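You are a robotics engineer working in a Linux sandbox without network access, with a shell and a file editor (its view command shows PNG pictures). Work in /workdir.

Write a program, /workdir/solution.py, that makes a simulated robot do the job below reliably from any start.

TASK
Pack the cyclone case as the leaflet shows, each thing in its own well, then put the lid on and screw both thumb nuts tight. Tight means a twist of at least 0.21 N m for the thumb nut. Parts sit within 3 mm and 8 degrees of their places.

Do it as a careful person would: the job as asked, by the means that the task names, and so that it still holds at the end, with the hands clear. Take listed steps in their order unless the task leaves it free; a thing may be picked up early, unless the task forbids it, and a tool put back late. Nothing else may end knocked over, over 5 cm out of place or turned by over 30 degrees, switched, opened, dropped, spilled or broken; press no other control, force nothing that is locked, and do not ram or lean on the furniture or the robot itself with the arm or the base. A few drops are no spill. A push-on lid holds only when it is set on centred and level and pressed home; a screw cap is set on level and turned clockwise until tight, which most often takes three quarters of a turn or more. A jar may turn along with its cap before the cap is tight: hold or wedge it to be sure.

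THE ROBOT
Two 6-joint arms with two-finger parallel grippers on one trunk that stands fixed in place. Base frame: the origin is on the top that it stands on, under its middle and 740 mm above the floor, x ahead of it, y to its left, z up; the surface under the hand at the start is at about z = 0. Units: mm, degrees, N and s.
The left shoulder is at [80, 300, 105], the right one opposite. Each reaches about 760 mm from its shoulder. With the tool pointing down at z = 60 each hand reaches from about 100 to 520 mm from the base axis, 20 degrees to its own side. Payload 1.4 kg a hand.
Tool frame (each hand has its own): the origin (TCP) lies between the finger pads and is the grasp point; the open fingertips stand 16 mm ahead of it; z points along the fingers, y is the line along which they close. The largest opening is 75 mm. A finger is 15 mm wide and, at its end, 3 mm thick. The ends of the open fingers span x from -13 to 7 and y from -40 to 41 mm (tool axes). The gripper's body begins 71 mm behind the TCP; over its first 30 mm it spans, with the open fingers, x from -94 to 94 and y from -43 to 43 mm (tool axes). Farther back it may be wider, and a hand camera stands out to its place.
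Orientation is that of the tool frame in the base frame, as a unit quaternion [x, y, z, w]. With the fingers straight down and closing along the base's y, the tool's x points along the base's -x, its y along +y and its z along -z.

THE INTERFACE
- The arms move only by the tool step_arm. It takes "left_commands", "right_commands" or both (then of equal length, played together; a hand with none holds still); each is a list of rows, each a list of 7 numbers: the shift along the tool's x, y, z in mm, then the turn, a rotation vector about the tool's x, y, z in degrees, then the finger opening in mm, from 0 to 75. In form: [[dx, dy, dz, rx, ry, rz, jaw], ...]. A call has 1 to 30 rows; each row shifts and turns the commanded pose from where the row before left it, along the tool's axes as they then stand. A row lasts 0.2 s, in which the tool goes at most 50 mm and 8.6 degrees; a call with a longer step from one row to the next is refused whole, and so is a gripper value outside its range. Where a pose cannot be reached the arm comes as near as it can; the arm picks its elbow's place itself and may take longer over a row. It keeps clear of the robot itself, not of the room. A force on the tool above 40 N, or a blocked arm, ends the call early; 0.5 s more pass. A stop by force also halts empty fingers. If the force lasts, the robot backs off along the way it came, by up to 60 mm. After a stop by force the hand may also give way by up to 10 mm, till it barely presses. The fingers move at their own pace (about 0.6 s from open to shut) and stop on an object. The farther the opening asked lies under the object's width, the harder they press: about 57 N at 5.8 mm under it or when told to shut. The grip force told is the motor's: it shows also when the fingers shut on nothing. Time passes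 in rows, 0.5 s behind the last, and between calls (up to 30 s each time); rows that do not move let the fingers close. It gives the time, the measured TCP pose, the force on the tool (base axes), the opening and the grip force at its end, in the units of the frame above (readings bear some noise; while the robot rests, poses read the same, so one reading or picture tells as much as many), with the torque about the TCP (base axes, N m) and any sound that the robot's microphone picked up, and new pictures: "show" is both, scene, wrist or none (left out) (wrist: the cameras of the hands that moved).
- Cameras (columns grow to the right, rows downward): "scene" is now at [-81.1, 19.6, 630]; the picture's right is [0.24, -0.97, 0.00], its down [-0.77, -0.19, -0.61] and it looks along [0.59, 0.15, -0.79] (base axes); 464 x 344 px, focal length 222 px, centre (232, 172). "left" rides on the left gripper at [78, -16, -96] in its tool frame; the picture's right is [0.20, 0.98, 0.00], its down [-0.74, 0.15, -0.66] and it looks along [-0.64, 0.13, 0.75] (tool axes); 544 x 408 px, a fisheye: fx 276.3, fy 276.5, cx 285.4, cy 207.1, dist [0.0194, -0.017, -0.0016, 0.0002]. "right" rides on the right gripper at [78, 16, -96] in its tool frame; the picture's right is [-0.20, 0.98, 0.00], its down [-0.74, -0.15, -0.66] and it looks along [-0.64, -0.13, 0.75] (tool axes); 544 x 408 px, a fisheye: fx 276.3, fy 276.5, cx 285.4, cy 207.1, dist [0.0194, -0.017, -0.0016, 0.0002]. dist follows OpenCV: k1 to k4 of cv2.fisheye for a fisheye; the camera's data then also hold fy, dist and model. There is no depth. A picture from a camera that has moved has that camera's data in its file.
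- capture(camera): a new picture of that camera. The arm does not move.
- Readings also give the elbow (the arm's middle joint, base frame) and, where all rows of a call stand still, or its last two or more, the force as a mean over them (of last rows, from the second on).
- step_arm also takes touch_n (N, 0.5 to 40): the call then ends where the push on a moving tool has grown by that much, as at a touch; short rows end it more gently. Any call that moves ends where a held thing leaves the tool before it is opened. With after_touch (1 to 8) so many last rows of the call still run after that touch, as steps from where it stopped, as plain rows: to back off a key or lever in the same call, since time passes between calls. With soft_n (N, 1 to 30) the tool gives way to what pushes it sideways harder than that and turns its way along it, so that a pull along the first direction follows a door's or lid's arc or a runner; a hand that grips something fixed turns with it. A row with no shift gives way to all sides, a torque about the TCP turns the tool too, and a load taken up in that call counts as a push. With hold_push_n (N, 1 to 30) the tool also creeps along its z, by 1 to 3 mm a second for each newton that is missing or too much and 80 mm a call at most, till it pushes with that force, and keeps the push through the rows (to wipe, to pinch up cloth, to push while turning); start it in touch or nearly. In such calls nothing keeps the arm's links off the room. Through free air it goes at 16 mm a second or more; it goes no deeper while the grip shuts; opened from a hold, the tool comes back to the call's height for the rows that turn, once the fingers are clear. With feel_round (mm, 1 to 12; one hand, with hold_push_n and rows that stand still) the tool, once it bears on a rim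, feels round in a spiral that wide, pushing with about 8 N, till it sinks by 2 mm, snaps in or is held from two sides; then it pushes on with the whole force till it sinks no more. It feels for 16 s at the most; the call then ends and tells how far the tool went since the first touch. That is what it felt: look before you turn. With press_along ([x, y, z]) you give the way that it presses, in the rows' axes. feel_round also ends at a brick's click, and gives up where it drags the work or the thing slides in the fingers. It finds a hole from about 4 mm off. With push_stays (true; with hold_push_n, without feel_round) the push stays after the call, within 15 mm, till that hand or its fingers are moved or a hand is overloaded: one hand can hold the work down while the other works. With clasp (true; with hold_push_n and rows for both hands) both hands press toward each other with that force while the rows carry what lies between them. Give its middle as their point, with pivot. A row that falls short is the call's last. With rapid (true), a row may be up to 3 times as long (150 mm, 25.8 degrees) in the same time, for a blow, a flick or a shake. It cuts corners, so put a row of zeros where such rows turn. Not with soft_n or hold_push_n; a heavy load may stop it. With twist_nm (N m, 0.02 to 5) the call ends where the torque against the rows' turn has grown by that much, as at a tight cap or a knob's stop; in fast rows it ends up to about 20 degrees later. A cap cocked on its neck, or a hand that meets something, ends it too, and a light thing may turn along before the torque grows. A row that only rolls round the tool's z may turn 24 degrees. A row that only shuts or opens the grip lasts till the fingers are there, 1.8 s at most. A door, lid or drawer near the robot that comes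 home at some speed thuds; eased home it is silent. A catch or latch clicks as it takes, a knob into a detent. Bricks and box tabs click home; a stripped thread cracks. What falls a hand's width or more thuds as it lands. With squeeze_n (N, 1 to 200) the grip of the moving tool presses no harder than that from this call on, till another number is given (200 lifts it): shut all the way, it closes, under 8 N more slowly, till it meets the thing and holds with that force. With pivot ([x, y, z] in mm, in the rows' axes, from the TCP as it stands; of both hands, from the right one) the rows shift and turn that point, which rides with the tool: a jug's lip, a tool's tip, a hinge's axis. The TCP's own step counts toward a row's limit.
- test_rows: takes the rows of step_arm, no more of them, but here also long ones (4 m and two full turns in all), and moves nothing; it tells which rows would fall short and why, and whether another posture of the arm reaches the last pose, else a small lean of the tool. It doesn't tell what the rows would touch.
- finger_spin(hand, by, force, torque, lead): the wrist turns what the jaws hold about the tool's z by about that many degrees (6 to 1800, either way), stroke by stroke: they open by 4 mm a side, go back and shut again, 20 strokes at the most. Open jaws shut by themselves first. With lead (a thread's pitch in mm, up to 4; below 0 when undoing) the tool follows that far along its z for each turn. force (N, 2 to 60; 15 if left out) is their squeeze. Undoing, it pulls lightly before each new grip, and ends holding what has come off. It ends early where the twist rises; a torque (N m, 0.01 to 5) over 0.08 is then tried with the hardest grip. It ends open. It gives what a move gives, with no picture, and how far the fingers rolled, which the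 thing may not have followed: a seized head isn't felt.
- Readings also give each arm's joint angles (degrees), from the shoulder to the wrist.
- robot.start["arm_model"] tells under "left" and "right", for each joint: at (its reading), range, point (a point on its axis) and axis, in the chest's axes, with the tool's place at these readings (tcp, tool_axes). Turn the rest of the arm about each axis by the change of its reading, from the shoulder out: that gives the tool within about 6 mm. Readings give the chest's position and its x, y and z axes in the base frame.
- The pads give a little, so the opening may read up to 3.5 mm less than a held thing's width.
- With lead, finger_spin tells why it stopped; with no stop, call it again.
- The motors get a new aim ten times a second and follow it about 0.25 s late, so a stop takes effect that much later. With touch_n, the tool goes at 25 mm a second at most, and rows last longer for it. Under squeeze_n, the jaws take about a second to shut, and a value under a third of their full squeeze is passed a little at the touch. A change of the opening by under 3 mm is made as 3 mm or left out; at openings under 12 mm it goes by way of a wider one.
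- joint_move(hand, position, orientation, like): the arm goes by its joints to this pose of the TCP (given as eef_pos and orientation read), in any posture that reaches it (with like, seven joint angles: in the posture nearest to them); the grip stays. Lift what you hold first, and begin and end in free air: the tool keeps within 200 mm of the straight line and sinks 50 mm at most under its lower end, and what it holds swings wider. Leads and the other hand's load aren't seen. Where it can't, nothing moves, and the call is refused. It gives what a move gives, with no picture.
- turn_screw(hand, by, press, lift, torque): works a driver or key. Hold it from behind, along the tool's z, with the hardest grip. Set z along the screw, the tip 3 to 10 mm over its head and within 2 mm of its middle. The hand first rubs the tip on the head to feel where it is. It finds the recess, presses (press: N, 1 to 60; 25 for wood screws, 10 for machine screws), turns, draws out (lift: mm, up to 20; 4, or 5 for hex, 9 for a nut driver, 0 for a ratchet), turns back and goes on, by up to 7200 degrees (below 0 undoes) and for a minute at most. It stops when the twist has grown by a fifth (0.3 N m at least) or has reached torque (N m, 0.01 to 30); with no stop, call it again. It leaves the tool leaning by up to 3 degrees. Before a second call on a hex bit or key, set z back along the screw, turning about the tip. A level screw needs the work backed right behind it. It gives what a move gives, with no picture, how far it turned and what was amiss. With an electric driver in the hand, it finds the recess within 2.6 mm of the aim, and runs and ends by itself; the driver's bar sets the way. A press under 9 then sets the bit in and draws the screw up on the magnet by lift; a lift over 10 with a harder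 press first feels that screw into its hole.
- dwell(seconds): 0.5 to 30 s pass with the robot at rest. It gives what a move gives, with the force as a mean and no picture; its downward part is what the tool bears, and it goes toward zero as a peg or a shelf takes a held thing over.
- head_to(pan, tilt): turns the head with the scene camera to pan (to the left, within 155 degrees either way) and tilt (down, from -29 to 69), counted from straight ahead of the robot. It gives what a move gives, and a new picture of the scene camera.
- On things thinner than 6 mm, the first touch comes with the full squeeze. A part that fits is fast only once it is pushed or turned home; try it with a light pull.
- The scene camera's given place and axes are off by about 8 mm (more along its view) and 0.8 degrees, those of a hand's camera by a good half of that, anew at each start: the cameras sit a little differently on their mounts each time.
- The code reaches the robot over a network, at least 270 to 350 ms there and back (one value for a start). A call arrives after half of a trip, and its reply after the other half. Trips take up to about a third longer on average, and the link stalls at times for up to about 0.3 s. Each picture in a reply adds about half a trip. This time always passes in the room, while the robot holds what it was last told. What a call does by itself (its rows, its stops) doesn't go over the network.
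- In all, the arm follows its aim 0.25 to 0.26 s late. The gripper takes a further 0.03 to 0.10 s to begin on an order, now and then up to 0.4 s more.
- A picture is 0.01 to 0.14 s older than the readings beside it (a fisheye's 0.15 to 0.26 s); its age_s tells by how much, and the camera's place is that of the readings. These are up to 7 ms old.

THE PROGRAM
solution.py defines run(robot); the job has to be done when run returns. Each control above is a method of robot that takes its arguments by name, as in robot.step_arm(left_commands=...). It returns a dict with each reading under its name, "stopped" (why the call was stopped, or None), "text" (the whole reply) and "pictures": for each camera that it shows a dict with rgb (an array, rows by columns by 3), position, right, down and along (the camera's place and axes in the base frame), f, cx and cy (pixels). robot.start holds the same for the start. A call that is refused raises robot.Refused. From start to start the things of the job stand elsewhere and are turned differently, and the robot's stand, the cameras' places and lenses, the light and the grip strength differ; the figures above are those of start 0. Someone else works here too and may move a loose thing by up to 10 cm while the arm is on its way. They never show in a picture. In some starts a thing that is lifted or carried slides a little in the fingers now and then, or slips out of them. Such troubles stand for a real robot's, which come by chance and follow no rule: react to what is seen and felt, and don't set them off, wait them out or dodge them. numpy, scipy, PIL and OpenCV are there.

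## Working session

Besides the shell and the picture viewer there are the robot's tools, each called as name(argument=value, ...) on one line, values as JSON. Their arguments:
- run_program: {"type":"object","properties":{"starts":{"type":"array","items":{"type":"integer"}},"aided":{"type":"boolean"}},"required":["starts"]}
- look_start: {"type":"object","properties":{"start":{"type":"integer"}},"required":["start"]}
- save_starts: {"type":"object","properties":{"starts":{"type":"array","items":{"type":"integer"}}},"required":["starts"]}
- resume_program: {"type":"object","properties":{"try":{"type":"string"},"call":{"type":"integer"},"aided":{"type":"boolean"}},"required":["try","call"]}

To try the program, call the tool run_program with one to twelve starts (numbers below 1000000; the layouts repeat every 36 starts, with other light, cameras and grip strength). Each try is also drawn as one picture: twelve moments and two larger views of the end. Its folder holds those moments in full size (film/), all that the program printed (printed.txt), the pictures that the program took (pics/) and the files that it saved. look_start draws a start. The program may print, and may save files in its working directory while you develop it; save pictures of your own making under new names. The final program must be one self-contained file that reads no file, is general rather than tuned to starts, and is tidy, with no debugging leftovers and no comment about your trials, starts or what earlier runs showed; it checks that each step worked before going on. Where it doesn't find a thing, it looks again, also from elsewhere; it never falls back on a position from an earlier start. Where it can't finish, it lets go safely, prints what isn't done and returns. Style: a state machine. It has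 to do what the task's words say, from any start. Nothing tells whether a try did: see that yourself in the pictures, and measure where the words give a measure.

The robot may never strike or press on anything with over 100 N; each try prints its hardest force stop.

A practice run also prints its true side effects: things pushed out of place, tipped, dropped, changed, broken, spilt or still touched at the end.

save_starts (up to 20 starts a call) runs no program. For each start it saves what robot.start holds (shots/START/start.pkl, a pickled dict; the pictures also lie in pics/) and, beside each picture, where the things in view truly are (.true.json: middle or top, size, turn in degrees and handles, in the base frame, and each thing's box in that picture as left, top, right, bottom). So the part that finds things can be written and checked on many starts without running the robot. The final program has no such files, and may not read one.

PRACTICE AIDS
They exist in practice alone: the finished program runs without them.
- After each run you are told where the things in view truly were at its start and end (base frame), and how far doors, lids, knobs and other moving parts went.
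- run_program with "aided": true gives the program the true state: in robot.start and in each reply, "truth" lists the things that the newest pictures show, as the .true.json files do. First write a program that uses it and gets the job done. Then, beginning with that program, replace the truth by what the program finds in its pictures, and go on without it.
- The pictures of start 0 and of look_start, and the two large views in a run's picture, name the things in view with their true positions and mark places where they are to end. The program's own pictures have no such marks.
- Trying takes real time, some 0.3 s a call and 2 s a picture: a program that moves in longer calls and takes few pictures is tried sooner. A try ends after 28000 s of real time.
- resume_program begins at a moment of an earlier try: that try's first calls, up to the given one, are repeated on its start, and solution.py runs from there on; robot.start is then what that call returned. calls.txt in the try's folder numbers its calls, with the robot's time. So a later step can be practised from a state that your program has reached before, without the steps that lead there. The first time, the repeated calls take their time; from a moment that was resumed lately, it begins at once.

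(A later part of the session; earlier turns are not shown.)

```bash
cd /workdir && cat src/b_colours.py | cut -c1-220 && cat src/c_vision.py
```

```text
# ---------------------------------------------------------------- colours
# A colour is log(rgb / rgb of the table + 0.08).  Each paint has a mean, the lower triangle of the
# root of its covariance, and a share of stray pixels such as print and glints.

TABLE_RGB = (110, 125, 115)
COLOURS = {
    "table": ((-0.19, -0.23, -0.24), (0.326, 0.349, 0.055, 0.363, 0.057, 0.034), 1.00),
    "foam": ((-0.67, -0.78, -0.70), (0.189, 0.191, 0.039, 0.194, 0.035, 0.035), 0.08),
    "well": ((-1.54, -1.85, -1.88), (0.425, 0.296, 0.302, 0.249, 0.433, 0.076), 0.04),
    "orange": ((-0.06, -0.85, -1.44), (0.416, 0.340, 0.112, 0.178, 0.283, 0.109), 0.05),
    "steel": ((-0.38, -0.56, -0.55), (0.402, 0.393, 0.070, 0.391, 0.085, 0.055), 0.03),
    "black": ((-1.07, -1.20, -1.19), (0.383, 0.409, 0.084, 0.406, 0.078, 0.063), 0.05),
    "yellow": ((0.21, -0.14, -1.41), (0.277, 0.284, 0.054, 0.262, 0.073, 0.161), 0.05),
    "navy": ((-1.45, -1.46, -1.19), (0.453, 0.422, 0.111, 0.371, 0.186, 0.111), 0.03),
    "white": ((0.15, -0.00, 0.00), (0.341, 0.351, 0.060, 0.362, 0.064, 0.039), 0.06),
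    "wax": ((0.21, 0.03, -0.03), (0.335, 0.353, 0.050, 0.369, 0.051, 0.035), 0.03),
    "green": ((-0.97, -0.52, -0.78), (0.272, 0.271, 0.143, 0.290, 0.105, 0.040), 0.03),
    "gold": ((-0.17, -0.49, -0.93), (0.282, 0.293, 0.088, 0.327, 0.123, 0.057), 0.04),
    "red": ((-0.12, -0.80, -0.85), (0.305, 0.339, 0.409, 0.342, 0.469, 0.062), 0.03),
    "teal": ((-1.10, -0.20, -0.13), (0.221, 0.180, 0.117, 0.191, 0.124, 0.032), 0.06),
    "brown": ((-0.69, -1.20, -1.39), (0.348, 0.340, 0.120, 0.342, 0.218, 0.081), 0.06),
    "pink": ((0.14, -0.18, -0.25), (0.220, 0.223, 0.037, 0.229, 0.038, 0.034), 0.03),
    "blue": ((-0.89, -0.57, -0.03), (0.206, 0.199, 0.069, 0.205, 0.091, 0.041), 0.30),
    "finger": ((-0.79, -0.93, -0.91), (0.267, 0.275, 0.057, 0.297, 0.060, 0.042), 0.05),
    "print": ((0.33, 0.18, 0.19), (0.313, 0.320, 0.040, 0.332, 0.041, 0.034), 0.60),
}


# ---------------------------------------------------------------- pictures

STRIDE = 3
RANDOM = np.random.default_rng(0)


def climb(score, dims, rounds=6, count=100):
    """The best of a brood of vectors that starts as standard normal draws, and its score."""
    brood = np.vstack([np.zeros(dims), RANDOM.normal(size=(3 * count, dims))])
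    for _ in range(rounds):
        scores = score(brood)
        elite = brood[np.argsort(-scores)[:count // 8]]
        a, b, c = elite[RANDOM.integers(len(elite), size=(3, count))]
        brood = np.vstack([elite, a + 0.6 * (b - c) + RANDOM.normal(0, 0.02, a.shape)])
    return brood[0], scores.max()


class Lens:
    """A camera's projection and the colour that the table has in it."""

    def __init__(self, picture):
        self.height, self.width = picture["rgb"].shape[:2]
        self.focal = np.array([picture["f"], picture.get("fy", picture["f"])])
        self.centre = np.array([picture["cx"], picture["cy"]])
        self.angles = np.linspace(0, 1.55, 800)
        self.radii = np.tan(self.angles)
        if "dist" in picture:
            self.radii = self.angles * np.polyval([*picture["dist"][::-1], 1], self.angles ** 2)
        cells = np.stack(np.meshgrid(np.arange(1, self.width + 1, STRIDE), np.arange(1, self.height + 1, STRIDE)), -1)
        self.rows, self.columns = cells.shape[:2]
        self.cells = cells.reshape(-1, 2)
        self.grid = self.rays(self.cells)
        self.white = None

    def pixels(self, points):
        out = np.hypot(points[..., 0], points[..., 1]) + 1e-9
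        scale = np.interp(np.arctan2(out, points[..., 2]), self.angles, self.radii) / out
        return points[..., :2] * scale[..., None] * self.focal + self.centre

    def rays(self, pixels):
        flat = (pixels - self.centre) / self.focal
        angle = np.interp(norm(flat), self.radii, self.angles)[..., None]
        return np.concatenate([unit(flat) * np.sin(angle), np.cos(angle)], -1)

    def inside(self, pixels, margin=0):
        u, v = pixels[..., 0], pixels[..., 1]
        return ((u >= margin) & (u <= self.width - 1 - margin) & (v >= margin) & (v <= self.height - 1 - margin)
                & ((u - self.centre[0]) ** 2 + (v - self.centre[1]) ** 2 < (292 - margin) ** 2))

    def index(self, pixels):
        """Flat pixel and cell numbers."""
        u = np.clip(pixels[..., 0] + 0.5, 0, self.width - 1).astype(int)
        v = np.clip(pixels[..., 1] + 0.5, 0, self.height - 1).astype(int)
        return v * self.width + u, v // STRIDE * self.columns + u // STRIDE

    def balance(self, rgb):
        """Takes the table's colour from the commonest light, greenish shade of a picture."""
        rgb = rgb[::2, ::2].reshape(-1, 3) + 1.0
        tint = np.log(rgb[:, [0, 2]] / rgb[:, [1]])
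        green = (tint[:, 0] < -0.02) & (tint[:, 0] > -0.6) & (abs(tint[:, 1] + 0.08) < 0.25) & (rgb[:, 1] > 60)
        if green.mean() > 0.05:
            near = norm(tint - np.median(tint[green], 0)) < 0.06
            self.white = np.median(rgb[green & near], 0) if (green & near).any() else self.white


class View:
    """One picture, with the log-likelihood of every paint at each of its pixels."""

    def __init__(self, lens, picture):
        self.lens = lens
        self.rgb = cv2.GaussianBlur(np.float32(picture["rgb"]), (0, 0), 0.7)
        if lens.white is None:
            lens.balance(self.rgb)
        white = np.float32(TABLE_RGB if lens.white is None else lens.white)
        colour = np.log(self.rgb.reshape(-1, 3) / white + np.float32(0.08)).T
        terms = np.vstack([colour, colour[[0, 1, 2, 0, 0, 1]] * colour[[0, 1, 2, 1, 2, 2]]])
        self.like = np.zeros((UNKNOWN + 1, colour.shape[1]), np.float32)
        for row, (mean, triangle, stray) in zip(self.like, COLOURS.values()):
            mean, root = np.array(mean), np.zeros((3, 3))
            root[np.tril_indices(3)] = triangle
            k = np.linalg.inv(root @ root.T)
            weights = np.float32([*(k @ mean), *(-np.diag(k) / 2), -k[0, 1], -k[0, 2], -k[1, 2]])
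            level = (np.log(np.linalg.det(k)) - mean @ k @ mean) / 2 - 2
            np.maximum(weights @ terms + np.float32(level), np.float32(np.log(stray)), out=row)

    def gain(self, paint, other, pixel):
        """How much better one paint explains the pixels than another."""
        return np.clip(self.like[paint, pixel] - self.like[other, pixel], -4, 4)

    def match(self, shape, poses, behind):
        """Summed gain and visible area (px) of a shape at poses in the camera frame."""
        points, normals, paints, area = shape.skin(int(60 + shape.radius ** 2 / 15))
        points = apply(poses, points)
        far = norm(points)
        facing = -np.sum(points * (normals @ np.swapaxes(poses[..., :3, :3], -1, -2)), -1)
        pixels = self.lens.pixels(points)
        pixel, cell = self.lens.index(pixels)
        depth, paint = behind
        shown = (facing > 0) & self.lens.inside(pixels) & (far < depth[cell] + 3)
        weight = shown * facing / far ** 3 * area * self.lens.focal.prod()
        return np.sum(weight * self.gain(paints, paint[cell], pixel), -1), weight.sum(-1)

    def find_edges(self, pixels, normals, paints, reach):
        """Offsets along the normals to the steps between two paints; NaN where there is none."""
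        steps = np.arange(-reach - 2, reach + 2.1, 0.5)
        lines = np.float32(pixels[:, None] + normals[:, None] * steps[:, None])
        aside = np.float32(normals[:, None, ::-1] * (1, -1))
        profile = sum(cv2.remap(self.rgb, lines + k * aside, None, cv2.INTER_LINEAR) for k in (-1, 0, 1)) / 3
        slope = norm(profile[:, 4:] - profile[:, :-4]) / 2
        side = np.clip(self.gain(paints[:, :1], paints[:, 1:], self.lens.index(lines)[0]), -2, 2)
        contrast = side[:, :-8] - side[:, 8:]
        left, peak, right = slope[:, 1:-3], slope[:, 2:-2], slope[:, 3:-1]
        merit = np.log(peak + 1e-3) + 0.5 * contrast - (steps[4:-4] / reach) ** 2
        merit[(peak < left) | (peak <= right) | (peak < 2.5) | (contrast < 0.7)] = -np.inf
        best = np.arange(len(merit)), merit.argmax(1)
        fine = (right - left)[best] / np.maximum((2 * peak - left - right)[best], 1e-6) / 4
        return np.where(np.isfinite(merit[best]), steps[4:-4][best[1]] + fine, np.nan)


def cast(parts, camera, rays):
    """Depth and paint that each (shape, pose) shows along camera rays; the table comes last."""
    depth = np.full((len(parts) + 1, len(rays)), np.inf, np.float32)
    paint = np.full(depth.shape, TABLE, np.uint8)
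    for k, (shape, pose) in enumerate(parts):
        T = inv(pose) @ camera
        i = rays_near(apply(inv(T), shape.middle[None])[0], shape.radius, np.zeros(3), rays)
        if len(i):
            depth[k, i], paint[k, i] = shape.hit(place(T), rays[i] @ T[:3, :3].T)
    depth[-1] = (camera[2, 3] + 5) / np.maximum(-rays @ camera[2, :3], 1e-3)
    return depth, paint


def front(layers, without=None):
    """Depth and paint of the nearest layer."""
    depth, paint = layers if without is None else (np.delete(a, without, 0) for a in layers)
    nearest = depth.argmin(0), np.arange(depth.shape[1])
    return depth[nearest], paint[nearest]


# ---------------------------------------------------------------- the filter
# Six unknowns belong to each frame: a rotation vector and a shift, or an arm's joint errors.

JOINT_ERROR = np.full(6, 2.0)
SAG = np.array([0.4, 0.4, 0.4, 1.3, 1.3, 1.3])
MOUNT_ERROR = np.array([0.5, 0.5, 0.5, 3.5, 3.5, 3.5])
HEAD_ERROR = np.array([0.8, 0.8, 0.8, 6.0, 6.0, 10.0])
FLAT = np.array([0.05, 0.05, 8.0, 7.0, 7.0, 0.1])
GRIPPED = np.array([3.0, 8.0, 4.0, 4.0, 1.0, 5.0])
PAD = 6.0
FIXED = np.full(6, 0.01)
READING = np.array([0.06, 0.06, 0.06, 0.05, 0.05, 0.05])


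def adjoint(T):
    """Maps a twist in the frame T to spin (radians) and shift at the origin of the base frame."""
    spin = np.radians(T[:3, :3])
    return np.block([[spin, np.zeros((3, 3))], [np.cross(place(T), spin.T).T, T[:3, :3]]])


class Filter:
    def __init__(self):
        self.x, self.cov = np.zeros(0), np.zeros((0, 0))

    def new_slot(self):
        self.x, self.cov = np.pad(self.x, (0, 6)), np.pad(self.cov, (0, 6))
        return slice(len(self.x) - 6, len(self.x))

    def fade(self, slot, keep, sigma):
        """Keeps a share of what is known about a slot and makes up the rest with noise."""
        self.x[slot] *= keep
        self.cov[slot] *= keep
        self.cov[:, slot] *= keep
        self.blur(slot, np.sqrt(1 - keep ** 2) * sigma)

    def blur(self, slot, sigma):
        self.cov[slot, slot] += np.diag(np.square(sigma))

    def measure(self, rows, misses, noise):
        """Takes in that rows @ (change of the unknowns) should come to the misses; noise is a covariance's root."""
        gain = np.linalg.solve(rows @ self.cov @ rows.T + noise @ noise.T, rows @ self.cov).T
        self.x += gain @ misses
        self.cov -= gain @ rows @ self.cov


class Frame:
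    """The pose parent @ anchor @ (twist of the unknowns) @ offset."""

    def __init__(self, state, parent, anchor, sigma):
        self.state, self.slot = state, state.new_slot()
        self.parent, self.anchor, self.offset = parent, anchor, EYE
        state.blur(self.slot, sigma)

    def pivot(self):
        return (self.parent.pose() if self.parent else EYE) @ self.anchor @ twist(self.state.x[self.slot])

    def pose(self):
        return self.pivot() @ self.offset

    def screws(self):
        """How the frame moves with each unknown of the filter."""
        screws = self.parent.screws() if self.parent else np.zeros((6, len(self.state.x)))
        screws[:, self.slot] = adjoint(self.pivot())
        return screws

    def put(self, parent, pivot, pose, sigma):
        """Starts anew at a pose, loose about the pivot's axes."""
        self.parent, self.offset = parent, inv(pivot) @ pose
        self.anchor = inv(parent.pose()) @ pivot if parent else pivot
        self.state.fade(self.slot, 0.0, sigma)

    def hand_over(self, parent, pivot):
        """Rides with another parent from now on, and keeps what is known of its pose."""
        change = np.eye(len(self.state.x))
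        change[self.slot] = np.linalg.solve(adjoint(pivot), self.screws() - (parent.screws() if parent else 0))
        cov = change @ self.state.cov @ change.T
        self.put(parent, pivot, self.pose(), FIXED)
        self.state.cov = cov


class Joints(Frame):
    """An arm's flange, from its joint readings and their errors."""

    def __init__(self, state, hand):
        super().__init__(state, None, EYE, JOINT_ERROR)
        self.hand, self.read = hand, np.zeros(6)

    def angles(self):
        return self.read + self.state.x[self.slot]

    def pose(self):
        return forward(self.hand, self.angles())

    def screws(self):
        screws = np.zeros((6, len(self.state.x)))
        pose, slope = slopes(self.hand, self.angles())
        screws[:, self.slot] = adjoint(pose) @ slope
        return screws


class Body(Frame):
    """A thing that has been seen; it is loose, held, packed, or lost from sight."""

    def __init__(self, state, kind):
        super().__init__(state, None, EYE, FLAT)
        self.kind, self.shape = kind, SHAPES[kind]
        self.status, self.evidence = "lost", 0.0
        self.free = np.array([1, 1, kind not in KINDS or KINDS[kind].period > 0, 1, 1, 1])

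    def middle(self):
        return apply(self.pose(), self.shape.middle[None])[0]

    def lay(self, pose):
        self.put(None, shift(*apply(pose, self.shape.middle[None])[0]), pose, FLAT * self.free)
        self.status = "loose"


class Finger:
    def __init__(self, tool, side):
        self.tool, self.side, self.width = tool, side, 75.0
        self.shape, self.status, self.screws = FINGERS[side > 0], "finger", tool.screws

    def pose(self):
        return self.tool.pose() @ shift(y=self.side * self.width / 2)


# ---------------------------------------------------------------- the scene

class World:
    """What is known of the things, arms and cameras; it learns from readings and pictures."""

    def __init__(self, start):
        self.state, self.bodies = Filter(), []
        self.joints = {hand: Joints(self.state, hand) for hand in HANDS}
        self.tool = {hand: Frame(self.state, self.joints[hand], EYE, SAG) for hand in HANDS}
        self.camera = {hand: Frame(self.state, self.tool[hand], MOUNT[hand], MOUNT_ERROR) for hand in HANDS}
        self.camera["scene"] = Frame(self.state, None, EYE, HEAD_ERROR)
        self.fingers = {hand: [Finger(self.tool[hand], side) for side in (-1, 1)] for hand in HANDS}
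        self.lens = {name: Lens(picture) for name, picture in start["pictures"].items()}
        self.read(start)

    def read(self, reply):
        for hand in HANDS:
            pose, slope = slopes(hand, joints_of(reply, hand))
            miss = untwist(inv(pose) @ tool_of(reply, hand)) / READING
            slope = slope / READING[:, None]
            angles = joints_of(reply, hand) + np.linalg.solve(slope.T @ slope + np.eye(6) / 0.05 ** 2, slope.T @ miss)
            self.state.fade(self.tool[hand].slot, np.exp(-norm(angles - self.joints[hand].read) / 40), SAG)
            self.joints[hand].read = angles
            for finger in self.fingers[hand]:
                finger.width = reply[hand + "_width"]

    def present(self, *kinds):
        return [b for b in self.bodies if b.status != "lost" and (not kinds or b.kind in kinds)]

    def add(self, kind, pose):
        """Lays a thing of this kind at a pose: the nearest lost one, or a new one."""
        lost = [b for b in self.bodies if b.kind == kind and b.status == "lost"]
        body = min(lost, key=lambda b: norm(place(b.pose()) - place(pose))) if lost else Body(self.state, kind)
        if not lost:
            self.bodies.append(body)
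        body.lay(pose)
        return body

    def grasp(self, hand, body):
        """The fingers have shut on a body, which centres and squares it between them."""
        pivot, pose = self.tool[hand].pose() @ shift(z=PAD), body.pose()
        across = unit(np.cross(pivot[:3, 1], pose[:3, 2]))
        pivot[:3, :3] = np.c_[across, pivot[:3, 1], np.cross(across, pivot[:3, 1])]
        centre = apply(inv(pose), place(pivot)[None]) * (body.free[2], 0, 1)
        body.hand_over(self.tool[hand], pivot)
        body.status = "held"
        self.state.blur(body.slot, np.array([3, 1.5, 5, 0.7, 5, 0.5]) * body.free)
        poses = body.anchor @ twist(np.vstack([np.zeros(6), 0.01 * np.eye(6)])) @ body.offset
        misses = np.c_[apply(poses, centre)[:, 0, 1], np.degrees(poses[:, 1, [2, 0]]) * (1, body.free[2])]
        rows = np.zeros((3, len(self.state.x)))
        rows[:, body.slot] = (misses[1:] - misses[0]).T / 0.01
        self.state.measure(rows, -misses[0], np.diag([0.4, 0.7, 0.7]))

    def arm_parts(self, hand):
        upper, fore, wrist, _ = links(hand, self.joints[hand].angles())
        tool = self.tool[hand].pose()
        return [(UPPER_ARM, upper), (FOREARM, fore), (WRIST_BLOCK, wrist), (GRIPPER, tool), (STALK[hand], tool)]

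    def scenery(self, name):
        """The bodies to compare with a camera's picture, and all parts that it may show, those first."""
        bodies = self.present() + self.fingers.get(name, [])
        parts = [(b.shape, b.pose()) for b in bodies] + [(POLE, EYE)]
        for hand in HANDS:
            parts += [(FOOT, shift(*BASE[hand][:2]))] + self.arm_parts(hand)[:4 if hand == name else 5]
            parts += [(f.shape, f.pose()) for f in self.fingers[hand] if hand != name]
        return bodies, parts

    def render(self, name):
        bodies, parts = self.scenery(name)
        return bodies, cast(parts, self.camera[name].pose(), self.lens[name].grid)

    def observe(self, name, picture, kinds=()):
        """Learns from a picture; looks in it for new things of the given kinds."""
        view, camera = View(self.lens[name], picture), self.camera[name]
        if name == "scene":
            camera.anchor = shift(*picture["position"])
            camera.anchor[:3, :3] = np.array([picture["right"], picture["down"], picture["along"]]).T
        pull = self.align(name, view)
        self.review(name, view, pull)
        if kinds:
            self.detect(name, view, kinds)
        self.refine(name, view, np.pad(pull, (0, len(self.state.x) - len(pull))))
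        return view

    def align(self, name, view):
        """Shifts the camera till the things' paints fall on their colours; gives the change."""
        lens, camera, pull = view.lens, self.camera[name], np.zeros(len(self.state.x))
        for _ in range(3):
            bodies, layers = self.render(name)
            depth, paint = front(layers)
            still = [k for k, b in enumerate(bodies) if b.status in ("loose", "packed")]
            owner = layers[0].argmin(0)
            shown = np.isin(owner, still) & lens.inside(lens.cells)
            if shown.sum() < 30:
                break
            pose = camera.pose()
            shares = np.bincount(owner[shown], minlength=len(bodies))
            screws = sum(bodies[k].screws() * shares[k] / shown.sum() for k in still if shares[k]) - camera.screws()
            screws = np.linalg.solve(adjoint(pose), screws)
            root = np.linalg.cholesky(screws @ self.state.cov @ screws.T + 1e-6 * np.eye(6)) * 1.3
            points = lens.grid[shown] * depth[shown, None]
            flow = (lens.pixels(apply(twist(root.T * 0.01), points)) - lens.cells[shown]) / 0.01
            spread = np.sqrt(np.mean(np.sum(flow ** 2, (0, 2))))
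            if spread < 1.5:
                break
            flat = paint.reshape(lens.rows, lens.columns)
            band = cv2.morphologyEx(flat, cv2.MORPH_GRADIENT, np.ones((3, 3)), iterations=int(2 + spread / 2)).ravel()
            chosen = RANDOM.permutation(np.flatnonzero(band[shown]))[:700]
            cells, paints, flow = lens.cells[shown][chosen], paint[shown][chosen], flow[:, chosen]
            clear = (owner == len(layers[0]) - 1) | np.isin(owner, still)

            def score(z):
                pixels = cells + np.tensordot(z, flow, 1)
                pixel, cell = lens.index(pixels)
                return np.sum(view.gain(paints, TABLE, pixel) * clear[cell] * lens.inside(pixels), 1) / 8 - np.sum(z * z, 1)

            z = climb(score, 6, 9, int(np.clip(12 * spread, 80, 300)))[0]
            change = self.state.cov @ screws.T @ np.linalg.solve(root.T, z) * 1.3 ** 2
            self.state.x += change
            pull += change
            if np.abs(np.tensordot(z, flow, 1)).max() < 12:
                break
        return pull

    @staticmethod
    def search(view, camera, shape, pivot, offset, sigma, behind):
        """The pose near pivot @ offset at which a shape explains most, with that gain and area."""
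        free = np.flatnonzero(sigma > 0.5)

        def poses(z):
            v = np.zeros(z.shape[:-1] + (6,))
            v[..., free] = z * sigma[free]
            return pivot @ twist(v) @ offset

        pose = poses(climb(lambda z: view.match(shape, inv(camera) @ poses(z), behind)[0], len(free), 5, 64)[0])
        return (pose, *view.match(shape, inv(camera) @ pose, behind))

    def review(self, name, view, pull):
        """Follows things that have shifted, and drops those that are not there."""
        bodies, layers = self.render(name)
        camera = self.camera[name].pose()
        for k, body in enumerate(bodies):
            if body.status not in ("loose", "held") or body.kind == "leaflet" or not np.isfinite(layers[0][k]).any():
                continue
            behind = front(layers, k)
            gain, area = view.match(body.shape, inv(camera) @ body.pose(), behind)
            whole = np.isfinite(layers[0][k]).sum() * STRIDE ** 2
            if area < max(150, 0.3 * whole):
                continue
            if gain < 2.8 * area:
                sigma = (GRIPPED if body.status == "held" else FLAT) * body.free
                pivot = body.pivot() if body.status == "held" else shift(*body.middle())
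                pose, best, shown = self.search(view, camera, body.shape, pivot, inv(pivot) @ body.pose(), sigma, behind)
                if best > gain + 0.6 * area and best > 1.2 * shown:
                    body.put(body.parent, pivot, pose, sigma)
                    pull[body.slot], gain, area = 0, best, shown
            body.evidence = min(body.evidence, 3000) + gain
            if gain < -0.5 * area:
                body.status, body.evidence = "lost", 0.0

    def seeds(self, name, view, kind, behind, level):
        """Spots at a height where a kind's telltale paint shows and nothing known explains it."""
        lens, camera = view.lens, self.camera[name].pose()
        rays = lens.grid @ camera[:3, :3].T
        far = (camera[2, 3] - level) / np.maximum(-rays[:, 2], 1e-3)
        pixel, paint = lens.index(lens.cells)[0], PAINT[KINDS[kind].telltale]
        odd = (view.gain(paint, behind[1], pixel) > 2) & (view.like[paint, pixel] > 1) & lens.inside(lens.cells)
        odd &= (far > 0) & (far < np.minimum(behind[0] + 30, 900))
        spots = (place(camera) + rays[odd] * far[odd, None])[:, :2]
        area = (far[odd] * STRIDE / lens.focal[0]) ** 2
        size = SHAPES[kind].radius
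        edges = np.arange(0, 901, 10), np.arange(-700, 701, 10)
        heap = cv2.GaussianBlur(np.histogram2d(*spots.T, edges, weights=area)[0], (0, 0), size / 25)
        peaks = np.argwhere((heap == cv2.dilate(heap, np.ones((5, 5)))) & (heap > 4))
        return [(10 * i + 5, 10 * j - 695) for i, j in sorted(peaks, key=lambda p: -heap[tuple(p)])[:KINDS[kind].count + 3]]

    def detect(self, name, view, kinds):
        """Adds the things that explain the most of what is still unexplained, best first."""
        camera = self.camera[name].pose()
        behind = front(self.render(name)[1])
        found = []
        for kind in kinds:
            shape, rest = SHAPES[kind], shift(*-SHAPES[kind].middle)
            sigma = np.array([0, 0, 0 if KINDS[kind].period == 0 else 100, *[6 + shape.radius / 8] * 2, 0])
            for x, y in self.seeds(name, view, kind, behind, shape.middle[2]):
                pose, gain, area = self.search(view, camera, shape, shift(x, y, shape.middle[2]), rest, sigma, behind)
                if KINDS[kind].period and gain > 0:
                    pivot = pose @ inv(rest)
                    pose, gain, area = max((self.search(view, camera, shape, pivot @ turn(2, a), rest, FLAT / 2, behind)
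                                            for a in range(0, KINDS[kind].period, 180)), key=lambda r: r[1])
                found.append((gain, kind, pose))
        open_view = np.full(len(behind[0]), np.inf), behind[1]
        for _, kind, pose in sorted(found, key=lambda f: -f[0]):
            shape = SHAPES[kind]
            gain, area = view.match(shape, inv(camera) @ pose, behind)
            middle = apply(inv(camera) @ pose, shape.middle[None])[0]
            whole = max(view.match(shape, inv(camera) @ pose, open_view)[1], 1)
            if (gain > 2.0 * area and area > max(120, 0.5 * whole) and view.lens.inside(view.lens.pixels(middle), 5)
                    and len(self.present(kind)) < KINDS[kind].count + 2):
                self.add(kind, pose).evidence = gain
                depth, paint = cast([(shape, pose)], camera, view.lens.grid)
                behind = front((np.array([depth[0], behind[0]]), np.array([paint[0], behind[1]])))

    def marks(self, name, view, reach):
        """For each body, points of its visible edges and where the picture has them."""
        lens, camera = view.lens, self.camera[name].pose()
        bodies, parts = self.scenery(name)
        owner, local, points, ahead = [], [], [], []
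        for k, (shape, pose) in enumerate(parts[:len(bodies)]):
            T = inv(camera) @ pose
            p, along = shape.outline(place(inv(T)), 6 / lens.focal[0])
            owner, local = owner + [np.full(len(p), k)], local + [p]
            points, ahead = points + [apply(T, p)], ahead + [apply(T, p + 0.1 * along)]
        if not owner:
            return []
        owner, local, points, ahead = (np.concatenate(a) for a in (owner, local, points, ahead))
        pixels = lens.pixels(points)
        normals = unit(lens.pixels(ahead) - pixels)[:, ::-1] * (1, -1)
        i = np.flatnonzero(lens.inside(pixels, reach + 4))
        probes = pixels[i, None] + normals[i, None] * np.array([-2.5, -1, 0, 1, 2.5])[:, None]
        depth, paint = (a.reshape(-1, 5) for a in front(cast(parts, camera, lens.rays(probes).reshape(-1, 3))))
        clean = ((depth[:, 2] > norm(points[i]) - 0.5) & (paint[:, 1] != paint[:, 3])
                 & (paint[:, 0] == paint[:, 1]) & (paint[:, 3] == paint[:, 4]))
        i, paint = i[clean], paint[clean]
        if not len(i):
            return []
        found = pixels[i] + normals[i] * view.find_edges(pixels[i], normals[i], paint[:, [1, 3]], reach)[:, None]
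        return [(body, local[i][own], normals[i][own], found[own])
                for k, body in enumerate(bodies) for own in [owner[i] == k] if own.any()]

    def refine(self, name, view, pull):
        """Fits all edges by an iterated Kalman update, from a state that was pulled off its prior."""
        state, lens, camera = self.state, view.lens, self.camera[name]
        prior, system = state.x - pull, np.eye(len(pull))
        for reach in (6, 3, 2):
            marks = self.marks(name, view, reach)
            for _ in range(2):
                info, push = np.zeros(system.shape), np.zeros(len(prior))
                into, moves = inv(camera.pose()), camera.screws()
                for body, local, normals, found in marks:
                    good = np.isfinite(found[:, 0])
                    points = apply(body.pose(), local[good])
                    pixels = lens.pixels(apply(into, points + np.vstack([np.zeros(3), 0.01 * np.eye(3)])[:, None]))
                    miss = np.sum((found[good] - pixels[0]) * normals[good], 1)
                    slope = np.sum((pixels[1:] - pixels[0]) * normals[good], 2).T / 0.01
                    wrench = np.hstack([np.cross(points, slope), slope])
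                    weight = 1 / (1 + (miss / (0.3 * reach)) ** 2) / (0.5 ** 2 * max(1, good.sum() / 40))
                    screws = body.screws() - moves
                    info += screws.T @ (wrench.T * weight @ wrench) @ screws
                    push += screws.T @ (wrench.T @ (weight * miss))
                    body.support = np.sum(abs(miss) < 1.2), len(good)
                system = np.eye(len(prior)) + state.cov @ info
                state.x = prior + np.linalg.solve(system, state.cov @ (push + info @ (state.x - prior)))
        cov = np.linalg.solve(system, state.cov)
        state.cov = (cov + cov.T) / 2
```

```bash
cd /workdir && cat src/d_move.py src/d_plan.py
```

```text
# ---------------------------------------------------------------- room to move

FAR = 30.0


def cloud(shape, count):
    """Corners and surface samples of a shape."""
    corners = np.vstack([s.points[::1 + len(s.points) // 20] for s in shape.solids if s.bulky])
    return np.vstack([corners, shape.skin(count)[0]])


FINGER_CLOUDS = [cloud(Shape(*finger.solids[:2]), 200) for finger in FINGERS]
HAND_CLOUD = {hand: np.vstack([cloud(GRIPPER, 220), cloud(STALK[hand], 110)]) for hand in HANDS}
LINK_CLOUDS = [cloud(UPPER_ARM, 40), cloud(FOREARM, 90), cloud(WRIST_BLOCK, 60)]


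class Room:
    """How clear one arm, and what it holds, stays of everything else."""

    def __init__(self, world, hand, without=(), extra=(), load=None):
        self.hand, self.load = hand, load
        other = HANDS[hand == "left"]
        self.parts = [(BULK.get(b.kind, b.shape), b.pose()) for b in world.present() if b not in without and b.status != "held"]
        self.parts += [(POLE, EYE), (FOOT, shift(*BASE[other][:2])), *extra]
        self.foot = [(FOOT, shift(*BASE[hand][:2]))]
        self.other_arm = world.arm_parts(other)

    @staticmethod
    def gaps(points, parts):
        """For each row of points, the least distance to the parts, FAR at most."""
        flat = points.reshape(-1, 3)
        x, y, z = np.float32(flat.T)
        gap = np.full(len(flat), FAR)
        for shape, pose in parts:
            corners = apply(pose, shape.box)
            low, high = corners.min(0) - FAR, corners.max(0) + FAR
            i = np.flatnonzero((z < high[2]) & (x > low[0]) & (x < high[0]) & (y > low[1]) & (y < high[1]))
            if len(i):
                gap[i] = np.minimum(gap[i], shape.distance(apply(inv(pose), flat[i])))
        return gap.reshape(points.shape[:-1]).min(-1)

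    def around(self, points):
        return np.minimum(self.gaps(points, self.parts + self.foot), points[..., 2].min(-1) + 2)

    def fingers(self, tools, opening):
        return self.around(np.concatenate([apply(tools @ shift(y=side * opening / 2), c) for c, side in zip(FINGER_CLOUDS, (-1, 1))], -2))

    def rest(self, q, other_arm=False):
        """Clearance of all but the fingers; links farther from the fingertips need more."""
        *frames, tools = links(self.hand, q)
        hand = apply(tools, HAND_CLOUD[self.hand])
        arm = np.concatenate([apply(f, c) for f, c in zip(frames, LINK_CLOUDS)], -2)
        gap = np.minimum(self.around(hand) - 2, self.gaps(arm, self.parts) - 8)
        if other_arm:
            gap = np.minimum(gap, self.gaps(np.concatenate([hand, arm], -2), self.other_arm) - 10)
        return gap

    def clearance(self, q, opening):
        tools = forward(self.hand, q)
        gap = np.minimum(self.rest(q, True), self.fingers(tools, opening))
        if self.load is not None:
            gap = np.minimum(gap, self.around(apply(tools, self.load)))
        return gap

    def route(self, start, goal, opening):
        """Joint angles along a clear way through the air, or None."""
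        ends = self.clearance(np.array([start, goal]), opening)
        tucked = [np.array([[q[0], shoulder, elbow, 80, 0, q[5]] for q in (start, goal)])
                  for shoulder, elbow in ((20, -35), (0, -15), (-20, 5), (-10, -35), (-35, -5), (-45, 15), (-35, -40))]
        lifted = [np.array([start, goal]) - (0, shoulder, elbow, 0, 0, 0) for shoulder, elbow in ((6, 3), (14, 4), (24, -6), (24, 10))]
        ways = [[start, goal]] + [[start, *via[pick], goal] for via in lifted + tucked for pick in ([0], [1], [0, 1])]
        ways += [[start, up[0], *via, up[1], goal] for up in lifted[1:3] for via in tucked]
        best, most = None, -6.0
        for way in sorted(ways, key=lambda w: norm(np.diff(w, axis=0)).sum()):
            if slack(np.array(way[1:-1] or way[1:])).min() < 0:
                continue
            path = resample(self.hand, np.array(way), 22, 8)
            spots = place(forward(self.hand, path))
            wanted = np.minimum(18, np.minimum(*(end + 0.15 * norm(spots - spots[k]) for end, k in zip(ends - 1, (0, -1)))))
            gap = self.clearance(path, opening)
            spare = np.min(gap - wanted)
            if spare >= 0:
                return path
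            if spare > most and gap.min() > min(*ends, 6) - 1:
                best, most = path, spare
        return best


def resample(hand, way, step, swing):
    """Joint angles along straight joint moves, at most so many mm and degrees of the tool apart."""
    dense = np.vstack([np.linspace(a, b, 8, endpoint=False) for a, b in zip(way, way[1:])] + [way[-1]])
    tools = forward(hand, dense)
    moves = untwist(inv(tools[:-1]) @ tools[1:])
    run = np.r_[0, np.cumsum(np.maximum(norm(moves[:, 3:]) / step, norm(moves[:, :3]) / swing) + 1e-9)]
    at = np.linspace(0, run[-1], int(np.ceil(run[-1])) + 1)
    return np.stack([np.interp(at, run, joint) for joint in dense.T], -1)


def line(start, goal, count=8):
    """Poses along a straight move."""
    share = np.linspace(0, 1, count + 1)[:, None]
    return start @ twist(share * untwist(inv(start) @ goal))


def viewpoints(room, target, distance, opening, now, shun=()):
    """Joint angles from which the hand's camera sees a point from above, the best first."""
    bearing, tilt, roll = (a.ravel() for a in np.meshgrid(np.arange(0, 360, 20), (8, 18, 28, 38, 48, 58), np.arange(0, 360, 20)))
    sight = shift(*target) @ turn(2, bearing) @ turn(1, 180 - tilt) @ shift(z=-distance)
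    q = inverse(room.hand, sight @ turn(2, roll) @ turn(0, -14) @ inv(MOUNT[room.hand]))
    cost = tilt + 0.04 * norm(q - now)
    for eye in shun:
        cost += np.maximum(0, 35 - between(place(sight) - target, eye - target)) * 2
    i = np.flatnonzero(slack(q) > 4)
    i = i[np.argsort(cost[i])][:150]
    return q[i[room.clearance(q[i], opening) > 18]] if len(i) else q[i]


# ---------------------------------------------------------------- moving
# A joint trails its command by an offset, by its play in the way it last went, and by the load.

PLAY = np.array([0.2, 0.65, 0.55, 0.38, 0.42, 0.38])
STIFFNESS = np.radians(np.radians([80e3, 80e3, 80e3, 10e3, 10e3, 10e3]))
SCATTER = np.array([0.15, 0.15, 0.15, 0.8, 0.8, 0.8])
CREEP = 0.25
STILL = np.zeros((1, 6))


class Arm:
    """Drives one arm to true poses, and learns how it trails its commands."""

    def __init__(self, robot, world, hand):
        self.robot, self.world, self.hand = robot, world, hand
        self.joints, self.tool = world.joints[hand], world.tool[hand]
        self.reply, self.jaw = robot.start, 75.0
        self.lag = Filter()
        self.offset, self.play, self.load = (self.lag.new_slot() for _ in range(3))
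        self.lag.x[self.play] = PLAY
        self.lag.blur(self.play, PLAY / 4)
        self.command = Frame(self.lag, None, tool_of(self.reply, hand), SCATTER / 3)

    def pose(self):
        return self.tool.pose()

    def angles(self):
        return self.joints.angles()

    def reading(self, name):
        return np.array(self.reply[f"{self.hand}_{name}"])

    def take(self, reply, lost=False):
        """Notes a reply; lost tells that the robot has changed the commanded pose by itself."""
        self.reply = reply
        self.world.read(reply)
        if lost or reply["stopped"] or "out of reach" in reply["text"]:
            pose = tool_of(reply, self.hand)
            exact = "commanded pose is now the measured one" in reply["text"] + str(reply["stopped"])
            self.command.put(None, pose, pose, SCATTER * (1 if exact else 8))
            return False
        return True

    def rows(self, rows, **options):
        """Plays rows of turns and shifts; tells whether they ran to their end."""
        for row in rows:
            self.command.offset = self.command.offset @ twist(row)
        rows = [[*map(float, row[3:]), *map(float, row[:3]), float(self.jaw)] for row in rows]
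        return self.take(self.robot.step_arm(**{self.hand + "_commands": rows}, **options), "hold_push_n" in options)

    def weigh(self, sigma):
        """Forgets the load; it may now be about so many newtons."""
        self.lag.fade(self.load, 0.0, np.r_[np.zeros(5), sigma])

    def trailing(self, q, way):
        """How the joints' lags depend on the unknowns of the lag filter."""
        pose, slope = slopes(self.hand, q)
        load = np.zeros((6, 6))
        load[:, 5] = pose[2, :3] @ slope[3:] / STIFFNESS
        return np.hstack([np.eye(6), np.diag(way), load, np.zeros((6, 6))])

    def follow(self, path, step=40.0, free=True, **options):
        """Goes through true joint angles; tells whether it got to their end.  Free is without contact."""
        before, command = self.joints.read, self.command.pose()
        aims, mark = [np.nan_to_num(inverse(self.hand, command))], before
        if norm(aims[0] - before) > 25:
            aims = [before]
        for q in resample(self.hand, path, step, 6.5)[1:] - (self.angles() - before):
            mark = np.clip(mark, q - CREEP, q + CREEP)
            way = (q - mark) / CREEP
            aims.append(np.clip(q + self.trailing(q, way) @ self.lag.x, LOW - 1.5, HIGH + 1.5))
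        aims = np.vstack([resample(self.hand, np.array(pair), 44, 7.6)[1:] for pair in zip(aims, aims[1:])])
        poses = np.concatenate([command[None], forward(self.hand, aims)])
        rows = untwist(inv(poses[:-1]) @ poses[1:])
        if not all(self.rows(part, **options) for part in np.array_split(rows, (len(rows) + 29) // 30)):
            return False
        self.lag.fade(self.offset, np.exp(-norm(self.joints.read - before) / 150), PLAY / 2)
        if free:
            self.learn(way)
        return True

    def learn(self, way):
        lag = self.trailing(self.joints.read, way)
        pose, slope = slopes(self.hand, self.joints.read + lag @ self.lag.x)
        rows = slope @ lag - np.linalg.solve(adjoint(pose), self.command.screws())
        noise = np.hstack([np.diag(SCATTER), slope * PLAY * (0.9 - 0.6 * abs(way))])
        self.lag.measure(rows, untwist(inv(pose) @ self.command.pose()), noise)

    def steer(self, goals, tip, spin):
        """Joint angles that bring a frame on the tool as near as they can to one pose after another."""
        tip = inv(self.joints.pose()) @ self.pose() @ tip
        error, weight = self.angles() - self.joints.read, np.array([1.0, 1.0, spin, 2.0, 2.0, 1.0])
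        path = [self.angles()]
        for goal in goals:
            q = path[-1]
            for _ in range(3):
                pose, slope = slopes(self.hand, q, tip)
                system = np.vstack([slope * weight[:, None], 0.3 * np.eye(6)])
                miss = np.r_[untwist(inv(pose) @ goal) * weight, np.zeros(6)]
                q = q + lsq_linear(system, miss, (LOW + error - q, HIGH + error - q), "bvls").x
            path.append(q)

    def straight(self, *goals, tip=EYE, spin=1.0, step=20.0, **options):
        """Moves a frame on the tool along straight lines through poses."""
        starts = (self.pose() @ tip, *goals)
        poses = np.concatenate([line(a, b, 1 + int(norm(place(b) - place(a)) / 12))[1:] for a, b in zip(starts, goals)])
        return self.follow(self.steer(poses, tip, spin), step, **options)

    def look(self, kinds=()):
        self.rows(STILL, show="wrist")
        return self.world.observe(self.hand, self.reply["pictures"][self.hand], kinds)
# ---------------------------------------------------------------- planning

Station = namedtuple("Station", "cost hand tool opening rise standoff")
Plan = namedtuple("Plan", "cost body pick goal final")


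def grips(kind):
    """Tool poses in a thing's frame, with the width gripped and a cost."""
    flips = (0, 180) if KINDS[kind].period == 360 else (0,)
    pitches = (*range(-70, 0, 10), 0, 5, 10, *range(15, 71, 5))
    table = [(shift(x, 0, z) @ turn(2, flip) @ turn(1, 180 - pitch) @ shift(z=-PAD), width, abs(pitch) / 12 + abs(x) / 8)
             for x, z, width in KINDS[kind].holds for flip in flips for pitch in pitches]
    return [np.array(column) for column in zip(*table)]


def reachable(world, hand, tools):
    """Joint angles for tool poses, and how far their readings stay from the limits."""
    q = inverse(hand, tools)
    return q, slack(q - world.state.x[world.joints[hand].slot])


def stations(world, hand, body, pose, holds, widths, rise, picking, without=()):
    """For each hold on a thing at a pose: the best way for a hand to be there, or None."""
    period = KINDS[body.kind].period
    spins = np.arange(0, 360, period or 10)
    poses = np.repeat(pose @ turn(2, spins), len(holds), 0)
    hold = np.tile(np.arange(len(holds)), len(spins))
    tools = poses @ holds[hold]
    back = unit((BASE[hand] - place(pose)) * (1, 1, 0))
    rises, offs = np.array([70, 45, 30, 12]), np.array([back * b + Z * up for b, up in ((0, 70), (20, 70), (40, 60), (60, 45))])
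    q, spare = reachable(world, hand, tools)
    i = np.flatnonzero((spare > 1.5) & (abs(tools[:, 2, 1]) < 0.15) & (tools[:, 2, 2] < -0.3))
    risen = reachable(world, hand, shift(z=rises)[:, None] @ tools[i])[1] > 1
    stood = reachable(world, hand, shift(*offs.T)[:, None] @ tools[i])[1] > 1
    good = stood.any(0) & risen[rises >= rise].any(0)
    i, high, off = i[good], rises[risen.argmax(0)][good], offs[stood.argmax(0)][good]
    best = [None] * len(holds)
    if not len(i):
        return best
    tools, q, hold, poses = tools[i], q[i], hold[i], poses[i]
    room = Room(world, hand, (body, *without), [(body.shape, pose)] if picking else [])
    gaps = (8, 14, 22) if picking else (8,)
    shown = shift(z=0 if picking else 4) @ tools
    fingers = np.array([room.fingers(shown, widths[hold] + gap) for gap in gaps])
    opening = widths[hold] + np.array(gaps)[fingers.argmax(0)]
    clear = np.minimum(fingers.max(0), room.rest(q))
    slant = np.flatnonzero((clear > 0) & (high < 70))
    bare = Room(world, hand, (body, *without))
    for share in (0.4, 1.0) if len(slant) else ():
        way = shift(*(off[slant] * share + Z * high[slant, None] * (1 - share)).T)
        clear[slant] = np.min([clear[slant], room.fingers(way @ tools[slant], opening[slant]),
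                               np.nan_to_num(room.rest(inverse(hand, way @ tools[slant])), nan=-1),
                               bare.around(apply(way @ poses[slant], cloud(body.shape, 60)))], 0)
    cost = 30 / (np.clip(clear, 0, 12) + 0.5) + np.maximum(0, 8 - spare[i]) / 2 + (70 - high) / 20 + np.maximum(0, -35 - q[:, 2]) / 5
    for k in np.argsort(-cost):
        if clear[k] > 1:
            best[hold[k]] = Station(cost[k], hand, tools[k], opening[k], high[k], shift(*off[k]) @ tools[k])
    return best


def costs(options):
    return np.array([s.cost if s else np.inf for s in options])


def free_spots(world, body, count=7):
    """Roomy places on the table, among the arms' feet and the case."""
    case = world.present("case")[0]
    known = np.vstack([apply(b.pose(), b.shape.box)[:, :2] for b in world.present("case", "lid", "leaflet")] + [BASE[h][:2] for h in HANDS])
    spots = np.stack(np.meshgrid(np.arange(80, 600, 20), np.arange(-500, 501, 20), 20), -1).reshape(-1, 3)
    planes = ConvexHull(known).equations
    spots = spots[((spots[:, :2] @ planes[:, :2].T + planes[:, 2]).max(1) < 0) & (apply(inv(case.pose()), spots)[:, 1] < 130)]
    parts = [(POLE, EYE)] + [(FOOT, shift(*BASE[h][:2])) for h in HANDS]
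    parts += [(BULK.get(b.kind, b.shape), b.pose()) for b in world.present() if b is not body]
    room = np.min([shape.distance(apply(inv(pose), spots)) for shape, pose in parts], 0)
    reach = np.array([norm((spots - BASE[h])[:, :2]) for h in HANDS])
    merit = np.minimum(room, 90) - np.maximum(0, reach.max(0) - 440) / 5 - np.maximum(0, 200 - reach.min(0)) / 2
    merit[room < body.shape.high[0] + 14] = -np.inf
    chosen = []
    while len(chosen) < count and np.isfinite(merit.max()):
        chosen.append(spots[merit.argmax()] * (1, 1, 0))
        merit[norm(spots - spots[merit.argmax()]) < 70] = -np.inf
    return chosen


def plan_move(world, body, goal, without=(), thorough=True):
    """The next pick and where it leads: to the goal, or to a spot on the table for a new grip."""
    holds, widths, extra = grips(body.kind)
    picks = [s for h in HANDS for s in stations(world, h, body, body.pose(), holds, widths, 12, True, without)]
    first = costs(picks) + np.tile(extra, 2)
    if not np.isfinite(first.min()):
        return None
    last = np.zeros(len(first))
    best = None
    if goal is not None:
        last = costs([s for h in HANDS for s in stations(world, h, body, goal, holds, widths, 45, False)]) + np.tile(extra, 2)
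        k = np.argmin(first + last)
        best = Plan(first[k] + last[k], body, picks[k], goal, True) if np.isfinite(first[k] + last[k]) else None
        if not thorough or best and best.cost < first.min() + last.min() + 14:
            return best
    useful = np.flatnonzero(np.isfinite(np.minimum(first, last if goal is not None else np.inf)).reshape(2, -1).any(0))
    both = np.r_[useful, useful + len(holds)]
    for spot in free_spots(world, body):
        for yaw in range(0, KINDS[body.kind].period or 1, 30):
            pose = shift(*spot) @ turn(2, yaw)
            middle = costs([s for h in HANDS for s in stations(world, h, body, pose, holds[useful], widths[useful], 12, True)])
            k = np.argmin(first[both] + middle)
            cost = first[both][k] + middle[k] + min(np.min(middle + last[both]), 80) + 6
            if np.isfinite(cost) and (not best or cost < best.cost):
                best = Plan(cost, body, picks[both[k]], pose, False)
        if best and best.cost < first.min() + last.min() + 20:
            break
    return best
```

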